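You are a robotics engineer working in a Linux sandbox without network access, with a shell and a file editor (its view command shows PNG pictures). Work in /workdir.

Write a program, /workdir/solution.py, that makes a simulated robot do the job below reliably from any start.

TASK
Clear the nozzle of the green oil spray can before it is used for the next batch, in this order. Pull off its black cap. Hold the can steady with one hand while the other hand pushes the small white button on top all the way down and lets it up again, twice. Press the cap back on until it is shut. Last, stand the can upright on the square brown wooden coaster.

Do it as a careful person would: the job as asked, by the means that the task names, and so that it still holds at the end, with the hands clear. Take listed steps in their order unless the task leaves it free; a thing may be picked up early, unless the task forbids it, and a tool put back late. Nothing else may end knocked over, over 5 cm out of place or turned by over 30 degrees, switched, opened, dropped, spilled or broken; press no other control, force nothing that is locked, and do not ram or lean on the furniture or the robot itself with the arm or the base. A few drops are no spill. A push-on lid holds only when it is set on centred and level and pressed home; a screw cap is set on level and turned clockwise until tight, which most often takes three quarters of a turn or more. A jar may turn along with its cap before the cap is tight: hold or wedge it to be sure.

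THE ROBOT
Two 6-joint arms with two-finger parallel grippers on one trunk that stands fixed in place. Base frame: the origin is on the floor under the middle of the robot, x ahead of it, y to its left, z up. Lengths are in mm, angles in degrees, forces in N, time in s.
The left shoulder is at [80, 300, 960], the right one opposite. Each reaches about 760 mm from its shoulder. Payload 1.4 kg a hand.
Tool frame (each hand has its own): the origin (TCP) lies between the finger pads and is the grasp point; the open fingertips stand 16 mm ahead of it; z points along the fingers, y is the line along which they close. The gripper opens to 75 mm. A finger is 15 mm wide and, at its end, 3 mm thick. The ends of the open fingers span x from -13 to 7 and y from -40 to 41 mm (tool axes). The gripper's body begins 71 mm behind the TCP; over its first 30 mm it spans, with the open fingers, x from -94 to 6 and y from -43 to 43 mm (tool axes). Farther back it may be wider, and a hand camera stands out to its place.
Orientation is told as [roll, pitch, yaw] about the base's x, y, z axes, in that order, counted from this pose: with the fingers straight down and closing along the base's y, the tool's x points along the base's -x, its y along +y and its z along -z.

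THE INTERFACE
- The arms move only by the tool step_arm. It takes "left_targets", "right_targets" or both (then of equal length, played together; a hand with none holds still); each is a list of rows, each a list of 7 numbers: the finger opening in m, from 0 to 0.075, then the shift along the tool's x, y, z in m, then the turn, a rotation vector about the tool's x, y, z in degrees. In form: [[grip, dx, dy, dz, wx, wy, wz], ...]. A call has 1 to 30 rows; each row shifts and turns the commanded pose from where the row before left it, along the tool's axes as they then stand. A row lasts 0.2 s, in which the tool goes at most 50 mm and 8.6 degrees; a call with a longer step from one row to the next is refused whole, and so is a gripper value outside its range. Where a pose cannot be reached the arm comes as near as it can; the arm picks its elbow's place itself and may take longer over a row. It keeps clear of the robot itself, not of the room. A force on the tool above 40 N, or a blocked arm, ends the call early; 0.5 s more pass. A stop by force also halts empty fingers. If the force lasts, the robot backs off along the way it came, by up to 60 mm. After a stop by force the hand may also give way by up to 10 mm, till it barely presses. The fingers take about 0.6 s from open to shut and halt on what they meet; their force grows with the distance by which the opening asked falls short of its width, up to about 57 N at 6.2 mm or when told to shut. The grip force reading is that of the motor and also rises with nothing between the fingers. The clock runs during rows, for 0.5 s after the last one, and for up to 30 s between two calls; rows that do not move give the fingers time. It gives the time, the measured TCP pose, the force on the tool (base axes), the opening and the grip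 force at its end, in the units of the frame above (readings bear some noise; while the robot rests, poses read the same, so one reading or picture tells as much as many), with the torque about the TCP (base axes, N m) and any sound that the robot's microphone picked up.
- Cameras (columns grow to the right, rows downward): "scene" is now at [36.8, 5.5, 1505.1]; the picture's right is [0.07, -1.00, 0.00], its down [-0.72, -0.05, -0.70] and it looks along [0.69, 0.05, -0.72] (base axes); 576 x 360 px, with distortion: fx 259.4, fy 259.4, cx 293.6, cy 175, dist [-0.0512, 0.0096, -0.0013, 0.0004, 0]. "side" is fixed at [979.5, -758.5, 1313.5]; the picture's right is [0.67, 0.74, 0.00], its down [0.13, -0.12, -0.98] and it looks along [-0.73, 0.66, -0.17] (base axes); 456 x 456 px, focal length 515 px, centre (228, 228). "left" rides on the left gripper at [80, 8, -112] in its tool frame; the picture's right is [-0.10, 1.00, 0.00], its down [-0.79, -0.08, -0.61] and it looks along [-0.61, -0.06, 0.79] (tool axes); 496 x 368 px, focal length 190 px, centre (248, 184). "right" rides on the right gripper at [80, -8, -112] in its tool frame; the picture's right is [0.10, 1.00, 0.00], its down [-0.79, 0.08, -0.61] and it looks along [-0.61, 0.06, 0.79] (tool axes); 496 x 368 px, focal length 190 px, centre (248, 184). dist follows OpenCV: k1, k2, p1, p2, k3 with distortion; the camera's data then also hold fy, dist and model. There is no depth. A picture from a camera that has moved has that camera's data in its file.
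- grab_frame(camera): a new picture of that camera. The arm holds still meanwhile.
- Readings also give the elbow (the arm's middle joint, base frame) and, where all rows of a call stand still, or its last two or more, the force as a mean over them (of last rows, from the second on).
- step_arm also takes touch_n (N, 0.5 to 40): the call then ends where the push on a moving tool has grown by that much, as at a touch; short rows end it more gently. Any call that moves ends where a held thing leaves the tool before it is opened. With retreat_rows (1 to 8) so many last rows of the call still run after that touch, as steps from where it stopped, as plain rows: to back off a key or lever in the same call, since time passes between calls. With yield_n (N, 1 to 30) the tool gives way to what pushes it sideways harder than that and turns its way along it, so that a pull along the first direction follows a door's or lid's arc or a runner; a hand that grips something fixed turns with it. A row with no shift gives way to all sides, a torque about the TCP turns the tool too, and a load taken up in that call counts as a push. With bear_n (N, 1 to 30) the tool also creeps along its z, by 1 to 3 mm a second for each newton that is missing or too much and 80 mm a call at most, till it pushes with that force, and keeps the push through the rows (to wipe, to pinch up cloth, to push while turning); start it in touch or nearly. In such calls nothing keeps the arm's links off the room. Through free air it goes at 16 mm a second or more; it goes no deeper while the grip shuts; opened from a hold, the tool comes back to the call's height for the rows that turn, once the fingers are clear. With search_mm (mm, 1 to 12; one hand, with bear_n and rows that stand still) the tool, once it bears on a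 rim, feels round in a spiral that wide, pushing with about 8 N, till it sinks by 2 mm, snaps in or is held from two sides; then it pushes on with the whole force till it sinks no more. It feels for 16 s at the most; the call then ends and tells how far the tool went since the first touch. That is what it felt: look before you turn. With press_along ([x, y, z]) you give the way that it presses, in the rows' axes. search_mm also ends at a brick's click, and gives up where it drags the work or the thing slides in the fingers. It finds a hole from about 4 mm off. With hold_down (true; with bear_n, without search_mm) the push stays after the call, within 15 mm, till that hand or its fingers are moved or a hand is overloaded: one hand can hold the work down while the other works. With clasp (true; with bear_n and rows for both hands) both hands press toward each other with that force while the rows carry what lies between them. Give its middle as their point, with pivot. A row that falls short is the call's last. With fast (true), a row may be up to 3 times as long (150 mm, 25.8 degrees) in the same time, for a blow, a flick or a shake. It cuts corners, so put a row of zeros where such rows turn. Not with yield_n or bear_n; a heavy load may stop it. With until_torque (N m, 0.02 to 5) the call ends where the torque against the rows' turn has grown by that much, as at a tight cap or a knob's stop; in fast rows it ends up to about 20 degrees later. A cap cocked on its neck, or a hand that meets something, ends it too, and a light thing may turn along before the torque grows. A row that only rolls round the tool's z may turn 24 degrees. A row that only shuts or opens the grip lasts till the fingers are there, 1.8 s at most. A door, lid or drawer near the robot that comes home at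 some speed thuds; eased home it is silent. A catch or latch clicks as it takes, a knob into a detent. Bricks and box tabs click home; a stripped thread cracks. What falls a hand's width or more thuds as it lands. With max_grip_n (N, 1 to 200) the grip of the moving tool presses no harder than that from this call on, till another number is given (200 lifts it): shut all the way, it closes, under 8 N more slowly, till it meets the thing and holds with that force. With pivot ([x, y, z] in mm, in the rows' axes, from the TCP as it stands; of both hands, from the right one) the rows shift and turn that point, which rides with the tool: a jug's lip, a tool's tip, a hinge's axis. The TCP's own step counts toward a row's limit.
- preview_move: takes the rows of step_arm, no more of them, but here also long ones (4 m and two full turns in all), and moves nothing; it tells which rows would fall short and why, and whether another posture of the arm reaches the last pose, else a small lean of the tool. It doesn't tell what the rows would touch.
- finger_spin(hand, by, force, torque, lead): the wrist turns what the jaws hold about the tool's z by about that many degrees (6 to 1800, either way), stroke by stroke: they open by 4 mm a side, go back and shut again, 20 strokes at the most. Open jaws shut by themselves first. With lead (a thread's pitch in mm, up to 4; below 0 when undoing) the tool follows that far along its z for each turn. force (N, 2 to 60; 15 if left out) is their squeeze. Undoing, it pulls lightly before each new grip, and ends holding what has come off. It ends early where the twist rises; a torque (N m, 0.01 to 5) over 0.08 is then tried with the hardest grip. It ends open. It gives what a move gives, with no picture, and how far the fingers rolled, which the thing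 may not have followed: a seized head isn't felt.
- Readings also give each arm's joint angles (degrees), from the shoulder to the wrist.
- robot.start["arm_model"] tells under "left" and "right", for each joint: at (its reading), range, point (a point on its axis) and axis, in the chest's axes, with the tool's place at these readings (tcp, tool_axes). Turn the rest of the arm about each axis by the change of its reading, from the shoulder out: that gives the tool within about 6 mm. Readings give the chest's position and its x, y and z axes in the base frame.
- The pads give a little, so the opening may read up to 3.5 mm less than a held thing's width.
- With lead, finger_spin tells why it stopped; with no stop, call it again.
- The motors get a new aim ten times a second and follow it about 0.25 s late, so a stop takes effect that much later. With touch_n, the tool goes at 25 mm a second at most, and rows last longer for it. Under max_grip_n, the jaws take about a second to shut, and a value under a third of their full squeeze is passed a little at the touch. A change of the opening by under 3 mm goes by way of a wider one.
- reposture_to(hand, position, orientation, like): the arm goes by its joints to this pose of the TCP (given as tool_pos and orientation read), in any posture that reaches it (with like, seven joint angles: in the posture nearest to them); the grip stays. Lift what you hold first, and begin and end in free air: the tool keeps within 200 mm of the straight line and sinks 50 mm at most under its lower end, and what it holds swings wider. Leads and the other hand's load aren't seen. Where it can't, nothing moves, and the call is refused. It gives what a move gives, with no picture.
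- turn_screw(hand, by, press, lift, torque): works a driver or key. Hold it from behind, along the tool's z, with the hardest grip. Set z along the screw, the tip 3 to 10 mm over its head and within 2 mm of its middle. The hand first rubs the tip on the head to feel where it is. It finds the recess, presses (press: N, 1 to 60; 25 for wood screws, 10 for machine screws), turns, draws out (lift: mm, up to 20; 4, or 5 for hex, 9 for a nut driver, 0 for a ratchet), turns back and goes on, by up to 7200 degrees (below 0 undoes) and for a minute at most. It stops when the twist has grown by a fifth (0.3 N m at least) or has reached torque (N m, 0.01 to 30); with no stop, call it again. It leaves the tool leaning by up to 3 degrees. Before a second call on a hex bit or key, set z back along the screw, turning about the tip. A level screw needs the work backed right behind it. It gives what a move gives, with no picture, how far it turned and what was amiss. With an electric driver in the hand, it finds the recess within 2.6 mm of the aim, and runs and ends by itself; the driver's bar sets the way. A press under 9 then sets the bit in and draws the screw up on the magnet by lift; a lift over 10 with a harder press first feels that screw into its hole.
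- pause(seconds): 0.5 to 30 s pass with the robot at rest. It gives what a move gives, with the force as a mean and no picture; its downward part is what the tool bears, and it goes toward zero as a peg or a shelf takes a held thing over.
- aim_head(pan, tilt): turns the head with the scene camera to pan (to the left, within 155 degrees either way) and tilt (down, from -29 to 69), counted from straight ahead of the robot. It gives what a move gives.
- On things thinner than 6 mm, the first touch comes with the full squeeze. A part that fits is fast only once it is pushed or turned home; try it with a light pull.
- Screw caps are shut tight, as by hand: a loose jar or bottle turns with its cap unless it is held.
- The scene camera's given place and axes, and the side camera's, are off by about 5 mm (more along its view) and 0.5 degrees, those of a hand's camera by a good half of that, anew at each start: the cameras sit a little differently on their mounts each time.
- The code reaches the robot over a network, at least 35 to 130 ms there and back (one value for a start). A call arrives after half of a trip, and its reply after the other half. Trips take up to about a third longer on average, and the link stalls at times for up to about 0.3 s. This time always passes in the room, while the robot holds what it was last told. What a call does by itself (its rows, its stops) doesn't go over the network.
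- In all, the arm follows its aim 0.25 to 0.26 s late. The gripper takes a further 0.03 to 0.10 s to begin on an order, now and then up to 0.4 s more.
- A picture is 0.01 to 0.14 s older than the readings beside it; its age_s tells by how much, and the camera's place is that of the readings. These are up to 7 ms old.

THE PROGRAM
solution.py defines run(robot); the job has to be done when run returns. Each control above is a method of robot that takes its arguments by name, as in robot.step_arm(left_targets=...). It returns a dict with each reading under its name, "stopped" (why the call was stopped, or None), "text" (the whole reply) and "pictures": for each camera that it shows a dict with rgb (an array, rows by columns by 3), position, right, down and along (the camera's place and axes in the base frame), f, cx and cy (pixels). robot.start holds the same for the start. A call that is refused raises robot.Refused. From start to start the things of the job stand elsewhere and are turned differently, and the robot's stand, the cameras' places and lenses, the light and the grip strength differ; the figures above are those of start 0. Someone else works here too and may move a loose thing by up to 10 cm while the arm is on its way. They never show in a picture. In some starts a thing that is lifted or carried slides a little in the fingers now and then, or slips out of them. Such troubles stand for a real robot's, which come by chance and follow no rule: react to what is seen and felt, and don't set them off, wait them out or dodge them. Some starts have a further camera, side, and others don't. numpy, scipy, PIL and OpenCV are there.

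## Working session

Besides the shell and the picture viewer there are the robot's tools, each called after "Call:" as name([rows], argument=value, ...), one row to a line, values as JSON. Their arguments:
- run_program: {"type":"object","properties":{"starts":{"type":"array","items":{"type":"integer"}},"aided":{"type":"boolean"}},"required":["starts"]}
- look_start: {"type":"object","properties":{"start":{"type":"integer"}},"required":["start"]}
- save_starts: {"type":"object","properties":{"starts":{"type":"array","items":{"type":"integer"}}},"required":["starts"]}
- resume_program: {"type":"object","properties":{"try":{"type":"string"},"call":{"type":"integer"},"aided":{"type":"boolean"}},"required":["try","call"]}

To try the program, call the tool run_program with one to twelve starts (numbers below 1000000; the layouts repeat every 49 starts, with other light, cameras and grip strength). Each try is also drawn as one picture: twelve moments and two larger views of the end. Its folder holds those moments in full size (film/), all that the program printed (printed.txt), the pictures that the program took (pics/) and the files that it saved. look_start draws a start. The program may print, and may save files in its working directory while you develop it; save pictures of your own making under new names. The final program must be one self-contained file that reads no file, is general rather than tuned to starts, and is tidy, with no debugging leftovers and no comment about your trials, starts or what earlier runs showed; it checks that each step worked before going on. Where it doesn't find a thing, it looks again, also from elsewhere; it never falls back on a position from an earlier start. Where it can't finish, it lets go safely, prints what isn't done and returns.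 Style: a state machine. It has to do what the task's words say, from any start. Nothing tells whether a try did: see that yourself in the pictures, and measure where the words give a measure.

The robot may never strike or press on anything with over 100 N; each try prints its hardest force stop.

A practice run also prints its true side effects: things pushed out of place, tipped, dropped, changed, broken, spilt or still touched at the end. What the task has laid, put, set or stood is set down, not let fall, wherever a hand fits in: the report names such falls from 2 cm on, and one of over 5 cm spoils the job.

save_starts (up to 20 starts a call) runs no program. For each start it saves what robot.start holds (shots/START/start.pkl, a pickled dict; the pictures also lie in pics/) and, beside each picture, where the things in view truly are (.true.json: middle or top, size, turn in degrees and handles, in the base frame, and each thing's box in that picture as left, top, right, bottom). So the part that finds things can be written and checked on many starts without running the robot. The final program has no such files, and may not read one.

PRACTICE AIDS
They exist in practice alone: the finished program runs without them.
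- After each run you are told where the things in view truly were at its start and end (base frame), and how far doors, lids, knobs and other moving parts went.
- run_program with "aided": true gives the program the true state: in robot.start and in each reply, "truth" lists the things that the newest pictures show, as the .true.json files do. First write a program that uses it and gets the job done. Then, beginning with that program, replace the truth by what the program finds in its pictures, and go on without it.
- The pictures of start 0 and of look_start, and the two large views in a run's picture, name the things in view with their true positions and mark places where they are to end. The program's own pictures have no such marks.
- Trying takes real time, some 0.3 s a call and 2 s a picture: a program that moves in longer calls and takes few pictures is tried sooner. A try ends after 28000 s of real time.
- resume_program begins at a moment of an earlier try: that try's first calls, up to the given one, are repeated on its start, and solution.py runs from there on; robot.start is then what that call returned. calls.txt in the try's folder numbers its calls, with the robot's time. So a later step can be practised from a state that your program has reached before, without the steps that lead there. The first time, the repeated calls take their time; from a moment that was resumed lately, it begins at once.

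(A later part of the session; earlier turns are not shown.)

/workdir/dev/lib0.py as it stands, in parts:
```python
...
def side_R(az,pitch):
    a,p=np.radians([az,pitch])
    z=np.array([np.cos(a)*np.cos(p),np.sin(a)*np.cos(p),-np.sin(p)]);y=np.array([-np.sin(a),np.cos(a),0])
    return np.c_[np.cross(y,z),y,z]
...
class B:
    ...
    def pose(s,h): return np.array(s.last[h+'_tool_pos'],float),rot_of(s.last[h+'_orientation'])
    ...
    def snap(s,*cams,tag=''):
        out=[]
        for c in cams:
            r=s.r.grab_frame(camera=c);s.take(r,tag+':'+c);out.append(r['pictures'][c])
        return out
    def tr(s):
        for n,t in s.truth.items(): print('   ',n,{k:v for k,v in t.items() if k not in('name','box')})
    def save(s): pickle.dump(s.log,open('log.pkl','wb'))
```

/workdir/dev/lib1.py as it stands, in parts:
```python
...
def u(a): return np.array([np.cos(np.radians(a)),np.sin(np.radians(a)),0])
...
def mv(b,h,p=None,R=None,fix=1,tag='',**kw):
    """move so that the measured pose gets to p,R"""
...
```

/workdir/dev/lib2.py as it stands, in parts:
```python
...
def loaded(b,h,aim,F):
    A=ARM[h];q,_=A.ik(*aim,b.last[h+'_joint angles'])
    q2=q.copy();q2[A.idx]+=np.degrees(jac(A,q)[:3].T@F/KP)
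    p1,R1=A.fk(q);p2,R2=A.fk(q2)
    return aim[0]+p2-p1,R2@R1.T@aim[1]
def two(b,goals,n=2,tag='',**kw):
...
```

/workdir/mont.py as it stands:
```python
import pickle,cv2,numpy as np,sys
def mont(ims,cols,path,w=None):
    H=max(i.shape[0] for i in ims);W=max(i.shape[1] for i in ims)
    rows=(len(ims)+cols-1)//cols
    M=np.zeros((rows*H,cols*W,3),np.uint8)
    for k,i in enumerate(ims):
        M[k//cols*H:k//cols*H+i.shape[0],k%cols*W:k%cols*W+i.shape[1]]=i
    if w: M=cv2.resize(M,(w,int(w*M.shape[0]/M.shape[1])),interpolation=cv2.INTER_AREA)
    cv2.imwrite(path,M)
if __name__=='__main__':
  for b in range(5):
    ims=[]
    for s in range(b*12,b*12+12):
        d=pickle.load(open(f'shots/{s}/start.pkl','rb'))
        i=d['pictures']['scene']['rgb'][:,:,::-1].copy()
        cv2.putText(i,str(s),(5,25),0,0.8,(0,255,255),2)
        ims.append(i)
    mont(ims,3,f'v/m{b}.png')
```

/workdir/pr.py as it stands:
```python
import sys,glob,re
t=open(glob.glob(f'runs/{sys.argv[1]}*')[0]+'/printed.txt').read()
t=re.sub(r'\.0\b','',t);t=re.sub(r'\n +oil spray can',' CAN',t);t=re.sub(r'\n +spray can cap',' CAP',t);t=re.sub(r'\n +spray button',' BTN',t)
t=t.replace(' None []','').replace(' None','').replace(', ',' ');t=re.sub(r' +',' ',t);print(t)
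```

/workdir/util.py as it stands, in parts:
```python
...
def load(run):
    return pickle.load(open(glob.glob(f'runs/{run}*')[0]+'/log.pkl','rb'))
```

Call:
resume_program(try="008_start0", call=75, aided=true)

```text
start 0: the program ran to its end; ended at 73 s after 1 calls; force stops 0; side effects: oil spray is still touched; oil spray button is still touched; picture: runs/011_start0/film.png
truly, at the start (base frame, mm): oil spray can middle [565.0, -15.0, 1016.0], turned -90.0 degrees; wooden coaster middle [510.0, -204.0, 944.0], turned -46.0 degrees; spray can cap middle [565.0, -15.0, 1104.0], turned -90.0 degrees
truly, at the end (base frame, mm): oil spray can middle [478.0, 78.0, 1017.0], turned -21.0 degrees; spray button middle [476.0, 78.0, 1102.0], slid to -0.0 (shut 0.0, open 3.0); wooden coaster middle [510.0, -204.0, 944.0], turned -46.0 degrees; spray can cap middle [467.0, 217.0, 971.0], turned 2.0 degrees; side plate middle [750.0, -75.0, 950.0], turned -90.0 degrees; cooling rack middle [770.0, 250.0, 949.0], turned -90.0 degrees
truly, parts that move: spray button slides from 0 (shut) to 3 (open) mm: -0 at the start, -0 to -0 on the way, -0 at the end
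A one call
72.8 ramp left p [ 481.7   73.1 1114.1] err [ 3.2 -0.7  1.1] ang [-32.    8.4   0.2] aerr [ 0.3 -1.   0.1] F [-2.8, 0.5, -2.1] w 0.0 43.8 None []
   NOTE ['heard: click']
      spray button [476.0, 78.0, 1102.0] None None -0.0
```

```bash
cd /workdir; cat > dev/e9.py <<'E'
def run(robot):
    b=B(robot);b.grip['right']=0;b.grip['left']=0
    btn=np.array([476,76,0.])
    try:
        for az,pitch,back,z in ((-32,45,9,1123),(-75,12,0,1114)):
            print('posture',az,pitch)
            mv(b,'left',b.pose('left')[0]+30*Z,tag='up',fix=0)
            mv(b,'left',btn-back*u(az)+(z+20)*Z,side_R(az,pitch),tag='over',fix=2)
            b.snap('left',tag='over')
            aim=(b.cmd['left'][0]-20*Z,b.cmd['left'][1])
            for F in [0,4,6,8,10,12,14,16,18,20]:
                r=two(b,{'left':loaded(b,'left',aim,-F*Z)},tag=f'press{F}');tr(b,'spray button')
                if r['stopped']: b.cmd['left']=b.pose('left');break
            b.snap('left',tag='pressed')
            two(b,{'left':aim},n=6,tag='relax');tr(b,'spray button')
    finally: b.save()
E
cat dev/lib0.py dev/lib1.py dev/lib2.py dev/e9.py > solution.py
```

```text
(no output)
```

Call:
resume_program(try="008_start0", call=75, aided=true)

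```text
start 0: the program ran to its end; ended at 100 s after 33 calls; force stops 0; side effects: oil spray is still touched; oil spray button is still touched; picture: runs/012_start0/film.png
truly, at the start (base frame, mm): oil spray can middle [565.0, -15.0, 1016.0], turned -90.0 degrees; wooden coaster middle [510.0, -204.0, 944.0], turned -46.0 degrees; spray can cap middle [565.0, -15.0, 1104.0], turned -90.0 degrees
truly, at the end (base frame, mm): oil spray can middle [476.0, 80.0, 1017.0], turned -21.0 degrees; spray button middle [473.0, 80.0, 1102.0], slid to -0.0 (shut 0.0, open 3.0); wooden coaster middle [510.0, -204.0, 944.0], turned -46.0 degrees; spray can cap middle [467.0, 217.0, 971.0], turned 2.0 degrees; side plate middle [750.0, -75.0, 950.0], turned -90.0 degrees; cooling rack middle [770.0, 250.0, 949.0], turned -90.0 degrees
truly, parts that move: spray button slides from 0 (shut) to 3 (open) mm: -0 at the start, -0 to 3 on the way, -0 at the end
 0.4] aerr [ 0.2 -0.1  0.5] F [-6.0, -1.1, -2.0] w 0.0 44.4 None []
87.8 over left p [ 475.6   75.2 1134.9] err [-1.3 -2.4  1.4] ang [-75.   12.1  -0. ] aerr [ 0.2 -0.   0.4] F [-2.0, -0.8, 1.1] w 0.0 43.7 None []
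88.9 press0 left p [ 478.2   76.  1113.1] err [ 1.3 -1.6 -0.4] ang [-75.   12.2  -0.2] aerr [0.2 0.1 0.2] F [0.6, -1.1, 3.6] w 0.0 44.3 None []
      spray button [473.0, 80.0, 1102.0] None None -0.0
89.9 press4 left p [ 477.9   76.1 1111.4] err [ 3.1 -4.3 23. ] ang [-75.   12.4  -0.5] aerr [ 0.2 -2.7  4.5] F [-2.1, -0.5, 4.5] w 0.0 43.6 None []
      spray button [473.0, 80.0, 1102.0] None None -0.0
90.9 press6 left p [ 478.2   76.2 1110.7] err [ 5.1 -5.8 34.7] ang [-75.   12.2  -0.4] aerr [ 0.1 -4.4  6.8] F [-2.1, -1.4, 4.3] w 0.0 44.1 None []
      spray button [473.0, 80.0, 1102.0] None None 0.0
91.9 press8 left p [ 478.3   75.8 1109. ] err [ 7.4 -7.8 45.3] ang [-75.   12.2  -0.5] aerr [ 0.3 -5.9  8.9] F [1.0, 0.8, 9.6] w 0.0 44.3 None []
      spray button [473.0, 80.0, 1101.0] None None 1.2
92.9 press10 left p [ 478.5   75.9 1108. ] err [10.2 -9.5 56.3] ang [-75.   12.4  -0.8] aerr [ 0.5 -7.3 10.7] F [0.3, 0.8, 9.7] w 0.0 43.8 None []
   NOTE ['heard: click']
      spray button [473.0, 80.0, 1100.0] None None 1.6
93.9 press12 left p [ 478.3   76.3 1106.2] err [ 13.1 -11.   66.4] ang [-75.   12.5  -0.9] aerr [ 0.8 -8.8 12.7] F [1.4, -0.7, 11.6] w 0.0 43.8 None []
      spray button [473.0, 80.0, 1099.0] None None 2.8
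94.9 press14 left p [ 477.8   75.5 1105. ] err [ 16.2 -13.8  76.9] ang [-74.9  12.4  -1.1] aerr [  1.3 -10.4  14.5] F [1.0, -0.5, 13.7] w 0.0 44.1 None []
      spray button [473.0, 80.0, 1099.0] None None 3.0
96.0 press16 left p [ 477.3   75.  1104.2] err [ 19.7 -16.4  87.5] ang [-75.2  12.7  -1.2] aerr [  1.5 -11.7  16.5] F [-1.2, 0.7, 13.0] w 0.0 43.8 None []
      spray button [473.0, 80.0, 1099.0] None None 3.0
97.0 press18 left p [ 478.1   76.5 1103.5] err [ 24.9 -17.1  98. ] ang [-74.9  12.8  -1.2] aerr [  2.4 -13.2  18.4] F [0.7, -1.5, 17.0] w 0.0 43.5 None []
      spray button [473.0, 80.0, 1099.0] None None 3.0
98.0 press20 left p [ 477.6   76.1 1100.7] err [ 29.2 -19.8 106.1] ang [-75.1  13.   -1.8] aerr [  2.9 -14.6  19.7] F [-0.4, 0.3, 19.8] w 0.0 43.7 None []
      spray button [474.0, 80.0, 1099.0] None None 3.0
100.0 relax left p [ 477.5   75.9 1112.4] err [ 0.6 -1.7 -1.1] ang [-75.2  11.3   1.3] aerr [ 0.1 -0.8  1.7] F [-0.2, -1.0, 1.2] w 0.0 43.6 None []
      spray button [473.0, 80.0, 1102.0] None None -0.0
```

```bash
cd /workdir; python3 pr.py 012 | head -18 | grep -v "NOTE \['stops so far: .'\]$"
```

```text
posture -32 45
68 up left p [ 480.4 73.1 1149.6] err [ 1.9 -0.7 -5.4] ang [-32.3 9.2 0.1] aerr [ 0. -0.2 0. ] F [-3.1 1.5 -4.2] w 0 43.8
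69.8 over left p [ 468.3 83.4 1145.5] err [ 1.8 1.9 -2.9] ang [-32. 44.8 -0.4] aerr [-0. -0.4 -0.3] F [-6.6 2.9 -8.2] w 0 43.7
70.6 over left p [ 467.4 80.6 1144.3] err [ 0.9 1.8 -1.6] ang [-31.7 44.9 0.2] aerr [ 0.3 -0.5 -0.1] F [0.2 0.5 0.7] w 0 43.8
71.4 over left p [ 467.6 80.1 1143.9] err [ 0.1 1.1 -0.7] ang [-31.8 44.9 0.2] aerr [ 0.5 -0.6 0.1] F [0.9 0.1 1.9] w 0 43.5
72.5 press0 left p [ 474. 76.2 1122. ] err [ 6.5 -2.8 -2.6] ang [-32. 44.7 0.1] aerr [ 0.3 -0.8 0. ] F [8.8 -3.2 6.3] w 0 44.2 BTN [474 79 1102] -0
73.5 press4 left p [ 473.9 75.9 1120.3] err [14.9 -7.9 18.7] ang [-31.9 44.8 0.3] aerr [ 0.7 -6.1 0.5] F [-3 2.1 -2.1] w 0 43.4 BTN [474 79 1102] -0
74.5 press6 left p [ 474.4 77. 1119.9] err [20.1 -9.5 29.3] ang [-31.9 44.8 0.2] aerr [ 1. -8.8 0.6] F [3.8 -2.5 8.7] w 0 43.9 BTN [473 79 1102] 0.1
75.6 press8 left p [ 474.4 77.7 1118.5] err [ 25.2 -11.6 38.4] ang [-32. 44.9 0.2] aerr [ 1.2 -11.5 0.8] F [-1.7 0.3 5.1] w 0 44 BTN [473 79 1101] 0.7
76.6 press10 left p [ 473.3 76.6 1117.3] err [ 29.4 -15.7 47.2] ang [-31.9 45.3 0.3] aerr [ 1.6 -13.8 1.1] F [4.2 -1.1 12] w 0 43.7
 NOTE ['heard: click'] BTN [473 79 1100] 1.6
77.6 press12 left p [ 472.8 77.6 1115.5] err [ 34.5 -17.8 55. ] ang [-32. 45.9 0.2] aerr [ 1.9 -15.9 1.2] F [-3.9 2.7 4.7] w 0 43.8 BTN [473 80 1100] 1.9
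78.6 press14 left p [ 472.7 76.7 1113.9] err [ 40.2 -21.9 62.6] ang [-32.1 46. 0.3] aerr [ 2.2 -18.5 1.4] F [-0.8 1.7 7.5] w 0 44 BTN [473 80 1099] 2.6
79.7 press16 left p [ 473. 77.2 1112.9] err [ 46.6 -24.8 70.3] ang [-32. 46. 0.3] aerr [ 2.9 -21.2 1.6] F [4.4 -2 16.2] w 0 44.2 BTN [473 80 1099] 3
80.8 press18 left p [ 473.4 77.9 1112.2] err [ 53.3 -27.5 77.8] ang [-31.9 46.4 0.3] aerr [ 3.8 -23.5 1.7] F [-1.9 1.2 11.7] w 0 43.4 BTN [473 80 1099] 3
81.8 press20 left p [ 472.7 77.5 1111.7] err [ 59. -31.5 85. ] ang [-32.1 46.7 0.3] aerr [ 4.7 -25.9 1.9] F [-0.5 0 14.2] w 0 43.2 BTN [473 80 1099] 3
83.7 relax left p [ 474.4 75.2 1120.6] err [ 6.9 -3.8 -4. ] ang [-31.8 44.6 0.4] aerr [ 0.5 -0.9 0.2] F [6.2 -3.1 6.3] w 0 43.8 BTN [473 80 1102] -0
posture -75 12
```

```bash
cd /workdir; ls runs/012_start0/pics | grep png | tail -4; python3 - <<'E'
import cv2,numpy as np,glob
from mont import mont
def crop(f,x,y,w=130,h=190,s=4):
    i=cv2.imread(f)
    if 'scene' not in f: i=cv2.rotate(i,cv2.ROTATE_180)
    return cv2.resize(i[y:y+h,x:x+w],None,fx=s,fy=s,interpolation=cv2.INTER_NEAREST)
f=sorted(glob.glob('runs/012_start0/pics/*left.png'))
mont([crop(f[-2],185,178),crop('runs/005_start0/pics/049_left.png',190,140),crop('runs/005_start0/pics/013_right.png',190,110),crop('runs/008_start0/pics/076_left.png',290,90)],4,'v/a.png')
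E
```

```text
097_left.png
110_left.png
116_left.png
129_left.png
```

View /workdir/v/a.png

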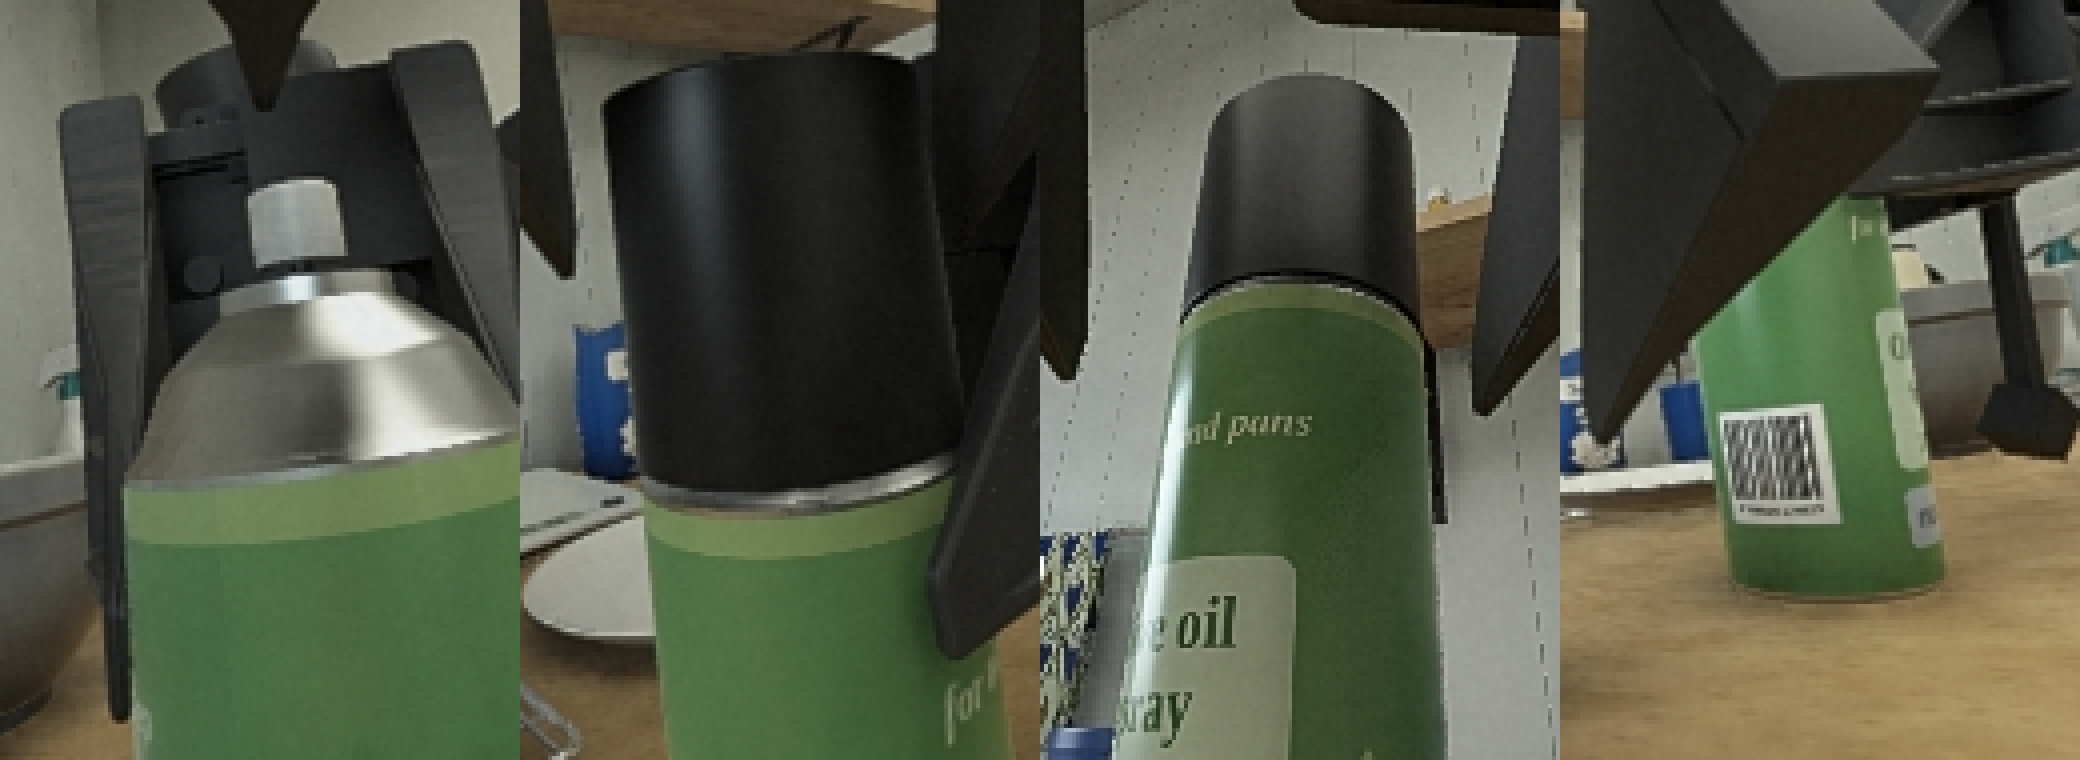

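```bash
cd /workdir; ls; ls dev runs; cat kin.py util.py mont.py show.py pr.py; cat dev/lib0.py dev/lib1.py dev/lib2.py
```

```text
clear.py
dev
fing.py
kin.py
mont.py
pics
pr.py
r2.py
runs
shots
show.py
solution.py
start0
stiff.py
stiff2.py
tab.py
top.py
util.py
v
dev:
e1.py
e2.py
e3.py
e4.py
e5.py
e6.py
e7.py
e8.py
e9.py
lib0.py
lib1.py
lib2.py

runs:
004_start0
005_start0
006_start0
007_start0
008_start0
009_start0
010_start0
011_start0
012_start0
import numpy as np
from scipy.spatial.transform import Rotation as Rot
from scipy.optimize import least_squares
R0=np.diag([-1.,1,-1])
def rot_of(rpy): return Rot.from_euler('xyz',rpy,degrees=True).as_matrix()@R0
def rpy_of(R): return Rot.from_matrix(R@R0).as_euler('xyz',degrees=True)
def side_R(az,pitch):
    a,p=np.radians([az,pitch])
    z=np.array([np.cos(a)*np.cos(p),np.sin(a)*np.cos(p),-np.sin(p)]);y=np.array([-np.sin(a),np.cos(a),0])
    return np.c_[np.cross(y,z),y,z]
class Arm:
    def __init__(s,m,chest):
        s.at=np.array(m['at']);s.rng=np.array(m['range']);s.pt=np.array(m['point'])+chest;s.ax=np.array(m['axis'])
        s.tcp=np.array(m['tcp'])+chest;s.R=np.array(m['tool_axes']).T
        s.idx=[0,1,3,4,5,6]
    def fk(s,q):
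        R=np.eye(3);t=np.zeros(3)
        for i in s.idx:
            a=s.ax[i]/np.linalg.norm(s.ax[i])
            Ri=Rot.from_rotvec(a*np.radians(q[i]-s.at[i])).as_matrix()
            t=t+R@(s.pt[i]-Ri@s.pt[i]);R=R@Ri
        return R@s.tcp+t,R@s.R
    def ik(s,p,R,q0=None):
        q=np.array([0,30,0,80,0,90,0.]) if q0 is None else np.array(q0,float)
        def f(x):
            q[s.idx]=x;pp,RR=s.fk(q)
            return np.r_[pp-p,200*Rot.from_matrix(RR@R.T).as_rotvec()]
        r=least_squares(f,np.clip(q[s.idx],s.rng[s.idx,0]+.1,s.rng[s.idx,1]-.1),bounds=(s.rng[s.idx,0],s.rng[s.idx,1]))
        q[s.idx]=r.x
        return q,np.linalg.norm(r.fun)
if __name__=='__main__':
    import pickle
    np.set_printoptions(precision=0,suppress=True,linewidth=150)
    d=pickle.load(open('shots/0/start.pkl','rb'))
    A=Arm(d['arm_model']['left'],np.array(d['chest position']))
    print(rot_of(d['left_orientation']).round(3)*1000,A.R*1000)
    for z in (980,1020,1110,1170):
      for pitch in (0,10,20,30,45,60):
        ok=[r for r in range(250,800,10) if A.ik(np.array([60+r,300,z]),side_R(0,pitch))[1]<1]
        print(z,pitch,(ok[0],ok[-1]) if ok else None, A.ik(np.array([60+530,300,z]),side_R(0,pitch))[0])
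import pickle,cv2,numpy as np,json,glob
from kin import *
from mont import mont
np.set_printoptions(precision=1,suppress=True,linewidth=170)
def project(p,P):
    d=P-p['position'];z=d@p['along'];x=d@p['right']/z;y=d@p['down']/z
    if 'dist' in p:
        k1,k2,p1,p2,k3=p['dist'];r=x*x+y*y;g=1+k1*r+k2*r*r+k3*r**3
        x,y=x*g+2*p1*x*y+p2*(r+2*x*x),y*g+p1*(r+2*y*y)+2*p2*x*y
    return np.stack([p['cx']+p['f']*x,p['cy']+p.get('fy',p['f'])*y],-1)
def load(run):
    return pickle.load(open(glob.glob(f'runs/{run}*')[0]+'/log.pkl','rb'))
import pickle,cv2,numpy as np,sys
def mont(ims,cols,path,w=None):
    H=max(i.shape[0] for i in ims);W=max(i.shape[1] for i in ims)
    rows=(len(ims)+cols-1)//cols
    M=np.zeros((rows*H,cols*W,3),np.uint8)
    for k,i in enumerate(ims):
        M[k//cols*H:k//cols*H+i.shape[0],k%cols*W:k%cols*W+i.shape[1]]=i
    if w: M=cv2.resize(M,(w,int(w*M.shape[0]/M.shape[1])),interpolation=cv2.INTER_AREA)
    cv2.imwrite(path,M)
if __name__=='__main__':
  for b in range(5):
    ims=[]
    for s in range(b*12,b*12+12):
        d=pickle.load(open(f'shots/{s}/start.pkl','rb'))
        i=d['pictures']['scene']['rgb'][:,:,::-1].copy()
        cv2.putText(i,str(s),(5,25),0,0.8,(0,255,255),2)
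        ims.append(i)
    mont(ims,3,f'v/m{b}.png')
import sys,cv2,glob
from mont import mont
# usage: show.py run cols scale ids...
run=glob.glob(f'runs/{sys.argv[1]}*')[0];cols=int(sys.argv[2]);sc=float(sys.argv[3]);ims=[]
for k in sys.argv[4:]:
    for f in sorted(glob.glob(f'{run}/pics/{k}*.png')):
        i=cv2.imread(f)
        if 'left' in f or 'right' in f: i=cv2.rotate(i,cv2.ROTATE_180)
        i=cv2.resize(i,None,fx=sc,fy=sc,interpolation=cv2.INTER_CUBIC if sc>1 else cv2.INTER_AREA)
        cv2.putText(i,f.split('/')[-1][:-4],(5,20),0,0.6,(0,255,255),2);ims.append(i)
mont(ims,cols,'v/a.png')
import sys,glob,re
t=open(glob.glob(f'runs/{sys.argv[1]}*')[0]+'/printed.txt').read()
t=re.sub(r'\.0\b','',t);t=re.sub(r'\n +oil spray can',' CAN',t);t=re.sub(r'\n +spray can cap',' CAP',t);t=re.sub(r'\n +spray button',' BTN',t)
t=t.replace(' None []','').replace(' None','').replace(', ',' ');t=re.sub(r' +',' ',t);print(t)
import numpy as np, cv2, pickle
from scipy.spatial.transform import Rotation as Rot
np.set_printoptions(precision=1,suppress=True,linewidth=170)
R0=np.diag([-1.,1,-1])
def rot_of(rpy): return Rot.from_euler('xyz',rpy,degrees=True).as_matrix()@R0
def rpy_of(R): return Rot.from_matrix(R@R0).as_euler('xyz',degrees=True)
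def side_R(az,pitch):
    a,p=np.radians([az,pitch])
    z=np.array([np.cos(a)*np.cos(p),np.sin(a)*np.cos(p),-np.sin(p)]);y=np.array([-np.sin(a),np.cos(a),0])
    return np.c_[np.cross(y,z),y,z]
def angles(R):
    z=R[:,2];return np.degrees([np.arctan2(z[1],z[0]),-np.arcsin(z[2]),np.arcsin(R[2,1])])
class B:
    def __init__(s,robot):
        s.r=robot;s.last=robot.start;s.log=[]
        s.cmd={h:s.pose(h) for h in('left','right')}
        s.grip={h:s.last[h+'_gripper_width']/1000 for h in('left','right')}
        s.grip={h:min(g,0.075) for h,g in s.grip.items()}
        s.truth={};s.take(robot.start,'start')
    def pose(s,h): return np.array(s.last[h+'_tool_pos'],float),rot_of(s.last[h+'_orientation'])
    def take(s,r,tag):
        if 'left_tool_pos' in r: s.last=r
        for t in r.get('truth',[]) or []: s.truth[t['name']]=t
        r=dict(r);r['cmd']=dict(s.cmd);s.log.append((tag,r));return r
    def rows(s,h,p,R,grip=None,step=25,ang=6,n=None):
        p0,Ra=s.cmd[h];rv=Rot.from_matrix(Ra.T@R).as_rotvec()
        if grip is not None: s.grip[h]=grip
        n=n or max(1,int(np.ceil(max(np.linalg.norm(p-p0)/step,np.degrees(np.linalg.norm(rv))/ang))))
        out=[]
        for i in range(n):
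            Ri=Ra@Rot.from_rotvec(rv*i/n).as_matrix()
            out.append([s.grip[h]]+list(Ri.T@(p-p0)/n/1000)+list(np.degrees(rv)/n))
        s.cmd[h]=(np.array(p,float),R);return out
    def go(s,h,p=None,R=None,grip=None,step=25,ang=6,n=None,tag='',**kw):
        p=s.cmd[h][0] if p is None else np.array(p,float);R=s.cmd[h][1] if R is None else R
        rows=s.rows(h,p,R,grip,step,ang,n)
        for i in range(0,len(rows),30):
            r=s.take(s.r.step_arm(**{h+'_targets':rows[i:i+30]},**kw),tag)
            if r['stopped']: break
        s.show(h,tag);return r
    def show(s,h,tag):
        r=s.last;p,R=s.pose(h)
        print(f"{r['t']:.1f} {tag} {h} p",p,'err',p-s.cmd[h][0],'ang',angles(R),'aerr',angles(R)-angles(s.cmd[h][1]),'F',r[h+'_force'],'w',r[h+'_gripper_width'],r[h+'_finger_force'],r['stopped'],list(r.get('pictures',{})))
    def snap(s,*cams,tag=''):
        out=[]
        for c in cams:
            r=s.r.grab_frame(camera=c);s.take(r,tag+':'+c);out.append(r['pictures'][c])
        return out
    def tr(s):
        for n,t in s.truth.items(): print('   ',n,{k:v for k,v in t.items() if k not in('name','box')})
    def save(s): pickle.dump(s.log,open('log.pkl','wb'))
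from scipy.optimize import least_squares
BASEY={'left':300,'right':-300}
def u(a): return np.array([np.cos(np.radians(a)),np.sin(np.radians(a)),0])
def radial(h,p): return np.degrees(np.arctan2(p[1]-BASEY[h],p[0]-60))
Z=np.array([0,0,1.])
def mv(b,h,p=None,R=None,fix=1,tag='',**kw):
    """move so that the measured pose gets to p,R"""
    for k in range(1+fix):
        pm,Rm=b.pose(h);pc,Rc=b.cmd[h]
        if k==0:
            p=pm if p is None else np.array(p,float);R=Rm if R is None else R
        elif np.linalg.norm(p-pm)<1.5 and np.degrees(Rot.from_matrix(R@Rm.T).magnitude())<.7: break
        r=b.go(h,pc+p-pm,R@Rm.T@Rc,tag=tag,**kw)
        if r['stopped']: b.cmd[h]=b.pose(h);break
    notes(r)
    return r
def notes(r):
    n=[l for l in r['text'].split('\n') if not l.startswith(('left_','right_','chest','head','t:','left joints','right joints'))]
    if n: print('   NOTE',n)
def tr(b,*names):
    for n in names or ('oil spray can','spray can cap','spray button'):
        t=b.truth.get(n)
        if t: print('     ',n,t['centre'],t.get('tilt'),t.get('foot_top_z'),t.get('now'))
def ready(b,h):
    p,R=b.pose(h)
    if p[2]<1020: b.go(h,np.r_[p[:2],1025],tag='rise')
    t=np.array([335,BASEY[h]*1.1,1110.])
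    b.go(h,t,side_R(radial(h,t),15),tag='ready',step=35,ang=8);notes(b.last)
def both(b,dl,dr,n=2,tag='',**kw):
    L=b.rows('left',b.cmd['left'][0]+dl,b.cmd['left'][1],n=n);R=b.rows('right',b.cmd['right'][0]+dr,b.cmd['right'][1],n=n)
    r=b.take(b.r.step_arm(left_targets=L,right_targets=R,**kw),tag);b.show('left',tag);b.show('right',tag);notes(r);return r
class Arm:
    def __init__(s,m,chest):
        s.at=np.array(m['at']);s.rng=np.array(m['range']);s.pt=np.array(m['point'])+chest;s.ax=np.array(m['axis'])
        s.tcp=np.array(m['tcp'])+chest;s.R=np.array(m['tool_axes']).T
        s.idx=[0,1,3,4,5,6]
    def fk(s,q):
        R=np.eye(3);t=np.zeros(3)
        for i in s.idx:
            a=s.ax[i]/np.linalg.norm(s.ax[i])
            Ri=Rot.from_rotvec(a*np.radians(q[i]-s.at[i])).as_matrix()
            t=t+R@(s.pt[i]-Ri@s.pt[i]);R=R@Ri
        return R@s.tcp+t,R@s.R
    def ik(s,p,R,q0=None):
        q=np.array([0,30,0,80,0,90,0.]) if q0 is None else np.array(q0,float)
        def f(x):
            q[s.idx]=x;pp,RR=s.fk(q)
            return np.r_[pp-p,200*Rot.from_matrix(RR@R.T).as_rotvec()]
        r=least_squares(f,np.clip(q[s.idx],s.rng[s.idx,0]+.1,s.rng[s.idx,1]-.1),bounds=(s.rng[s.idx,0],s.rng[s.idx,1]))
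        q[s.idx]=r.x
        return q,np.linalg.norm(r.fun)

MODEL={'left': {'at': [-0.29, 4.74, 0.0, 87.38, 87.64, 90.36, -0.24], 'range': [[-148.0, 173.0], [-88.0, 118.0], [0.0, 0.0], [2.0, 175.0], [-88.0, 88.0], [2.0, 178.0], [-118.0, 118.0]], 'point': [[60.0, 300.0, -40.9], [80.0, 300.1, 0.0], [80.0, 300.1, 0.0], [101.8, 300.2, 263.1], [348.9, 301.5, 314.0], [388.7, 301.7, 240.1], [349.3, 301.7, 204.7]], 'axis': [[0.0, 0.0, -1.0], [-0.0051, 1.0, 0.0], [0.0, 0.0, 0.0], [-0.0051, 1.0, 0.0], [-0.0051, 1.0, 0.0], [1.0, 0.0051, 0.0041], [-0.0041, -0.0062, 1.0]], 'slides': [False, False, False, False, False, False, False], 'tcp': [305.9, 302.5, 73.5], 'tool_axes': [[-1.0, -0.0009, -0.0041], [-0.0009, 1.0, 0.0062], [0.0041, 0.0062, -1.0]]}, 'right': {'at': [-36.24, 1.36, 0.0, 90.73, 87.69, 89.68, -35.86], 'range': [[-148.0, 173.0], [-88.0, 118.0], [0.0, 0.0], [2.0, 175.0], [-88.0, 88.0], [2.0, 178.0], [-118.0, 118.0]], 'point': [[60.0, -300.0, -40.9], [76.1, -311.8, 0.0], [76.1, -311.8, 0.0], [81.2, -315.5, 263.9], [280.4, -461.5, 315.0], [312.5, -485.1, 241.1], [280.9, -461.6, 205.7]], 'axis': [[0.0, 0.0, 1.0], [0.5911, 0.8066, 0.0], [0.0, 0.0, 0.0], [0.5911, 0.8066, 0.0], [0.5911, 0.8066, 0.0], [-0.8066, 0.5911, -0.0039], [0.0064, 0.0022, -1.0]], 'slides': [False, False, False, False, False, False, False], 'tcp': [237.7, -461.1, 74.4], 'tool_axes': [[-1.0, 0.0065, -0.0064], [0.0065, 1.0, 0.0022], [0.0064, 0.0022, -1.0]]}}

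ARM={h:Arm(MODEL[h],np.array([0,0,960.])) for h in MODEL}
KP=np.array([80,80,80,10,10,10.])
def jac(A,q):
    p,R=A.fk(q);J=[]
    for i in A.idx:
        qq=np.array(q,float);qq[i]+=.01;p2,R2=A.fk(qq)
        J.append(np.r_[(p2-p)/1000,Rot.from_matrix(R2@R.T).as_rotvec()]/np.radians(.01))
    return np.array(J).T
def loaded(b,h,aim,F):
    A=ARM[h];q,_=A.ik(*aim,b.last[h+'_joint angles'])
    q2=q.copy();q2[A.idx]+=np.degrees(jac(A,q)[:3].T@F/KP)
    p1,R1=A.fk(q);p2,R2=A.fk(q2)
    return aim[0]+p2-p1,R2@R1.T@aim[1]
def two(b,goals,n=2,tag='',**kw):
    rows={}
    for h,(p,R) in goals.items():
        n=max(n,int(np.linalg.norm(p-b.cmd[h][0])/30)+1,int(np.degrees(Rot.from_matrix(R@b.cmd[h][1].T).magnitude())/6)+1)
    for h,(p,R) in goals.items(): rows[h+'_targets']=b.rows(h,p,R,n=n)
    r=b.take(b.r.step_arm(**rows,**kw),tag)
    for h in goals: b.show(h,tag)
    notes(r);return r
```

```bash
cd /workdir; cat shots/3/pics/000_scene.true.json | head -c 3000; echo; cat shots/3/pics/000_scene.json; ls dev; cat dev/e9.py; cat top.py clear.py
```

```text
{"time_s": 0.0, "things": [{"name": "oil spray can", "centre": [466.0, 72.0, 1016.0], "size": [56.0, 56.0, 152.0], "yaw": -34.0, "tilt": 0, "foot_top_z": [940.0, 1092.0], "box": [185, 211, 219, 255]}, {"name": "wooden coaster", "centre": [565.0, -168.0, 944.0], "size": [94.0, 94.0, 9.0], "yaw": -117.0, "tilt": 0, "foot_top_z": [940.0, 949.0], "box": [268, 187, 303, 213]}, {"name": "spray can cap", "centre": [466.0, 72.0, 1104.0], "size": [58.0, 57.0, 62.0], "yaw": -34.0, "tilt": 0, "foot_top_z": [1073.0, 1135.0], "box": [174, 185, 209, 223]}]}
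{"position": [37.0, -26.8, 1513.0], "right": [-0.3071, -0.9517, 0.0], "down": [-0.6199, 0.2001, -0.7587], "along": [0.722, -0.233, -0.6514], "f": 249.7, "cx": 293.6, "cy": 175.0, "fy": 249.7, "dist": [-0.0512, 0.0096, -0.0013, 0.0004, 0], "model": "radial", "age_s": 0.049}e1.py
e2.py
e3.py
e4.py
e5.py
e6.py
e7.py
e8.py
e9.py
lib0.py
lib1.py
lib2.py
def run(robot):
    b=B(robot);b.grip['right']=0;b.grip['left']=0
    btn=np.array([476,76,0.])
    try:
        for az,pitch,back,z in ((-32,45,9,1123),(-75,12,0,1114)):
            print('posture',az,pitch)
            mv(b,'left',b.pose('left')[0]+30*Z,tag='up',fix=0)
            mv(b,'left',btn-back*u(az)+(z+20)*Z,side_R(az,pitch),tag='over',fix=2)
            b.snap('left',tag='over')
            aim=(b.cmd['left'][0]-20*Z,b.cmd['left'][1])
            for F in [0,4,6,8,10,12,14,16,18,20]:
                r=two(b,{'left':loaded(b,'left',aim,-F*Z)},tag=f'press{F}');tr(b,'spray button')
                if r['stopped']: b.cmd['left']=b.pose('left');break
            b.snap('left',tag='pressed')
            two(b,{'left':aim},n=6,tag='relax');tr(b,'spray button')
    finally: b.save()
import pickle,cv2,numpy as np,json
from mont import mont
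def project(p,P):
    d=P-p['position'];z=d@p['along'];x=d@p['right']/z;y=d@p['down']/z
    if 'dist' in p:
        k1,k2,p1,p2,k3=p['dist'];r=x*x+y*y;g=1+k1*r+k2*r*r+k3*r**3
        x,y=x*g+2*p1*x*y+p2*(r+2*x*x),y*g+p1*(r+2*y*y)+2*p2*x*y
    return np.stack([p['cx']+p['f']*x,p['cy']+p.get('fy',p['f'])*y],-1)
X,Y=np.meshgrid(np.arange(950,250,-4.),np.arange(600,-600,-4.),indexing='ij')
ims=[]
for s in range(49):
    d=pickle.load(open(f'shots/{s}/start.pkl','rb'));p=d['pictures']['scene']
    uv=project(p,np.stack([X,Y,X*0+940],-1)).astype(np.float32)
    i=cv2.remap(p['rgb'][:,:,::-1],uv[...,0],uv[...,1],cv2.INTER_LINEAR)
    for x in (400,500,600): cv2.line(i,(0,(950-x)//4),(8,(950-x)//4),(0,255,255),1);cv2.line(i,(146,(950-x)//4),(154,(950-x)//4),(0,255,255),1)
    cv2.putText(i,str(s),(5,25),0,0.8,(0,255,255),2);ims.append(i)
mont(ims,6,'v/a.png')
from util import *
from scipy.spatial import cKDTree
def cloud(w):
    P=[]
    for z in np.arange(16,-68,-2.):
        top=-np.interp(-z,[-16,36,43,50,70],[4,45,60,94,94]);t=min(3+.293*(16-z),25)
        for x in np.arange(7,top-1,-2.):
            for y in np.linspace(0,t,max(2,int(t/3))):
                P+= [(x,w/2+y,z),(x,-w/2-y,z)]
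    for z in (-62,-71,-85,-100):
        for x in np.arange(-94,7,3.):
            for y in np.arange(-43,44,3.): P.append((x,y,z))
    for x in np.arange(-20,98,3.):
        r=5 if x<62 else 14
        for y in (-r,0,r):
            for z in (-r,0,r): P.append((x,y,-112+z))
    return np.array(P)
if __name__=='__main__':
  H=cloud(56);C=cloud(70)
  for ph,zh,sh in ((0,1046,0),(0,1046,6),(5,1040,0),(5,1040,6),(10,1030,6),(15,1015,6)):
    R=side_R(0,ph);T=cKDTree((H-[0,0,sh])@R.T+[0,0,zh])
    for pc,zc,sc in ((30,1116,0),(30,1116,6),(30,1122,5),(20,1116,5)):
        o=[]
        for D in (100,110,120,130,140,150,165,180):
            Rc=side_R(-D,pc)
            o.append(min(T.query((C-[0,0,sc])@Rc.T+[0,0,zc+dz])[0].min() for dz in (0,15)))
        print(ph,zh,sh,'|',pc,zc,sc,np.array(o))
```

```bash
cd /workdir; python show.py 005 3 1 009 013 016 027 041 049; cp v/a.png v/b.png; python - <<'E'
from mont import mont
import pickle,cv2
ims=[]
for s in (1,7,13,24,31,40):
    d=pickle.load(open(f'shots/{s}/start.pkl','rb'));ims.append(d['pictures']['scene']['rgb'][:,:,::-1].copy())
mont(ims,3,'v/a.png')
E
```

```text
(no output)
```

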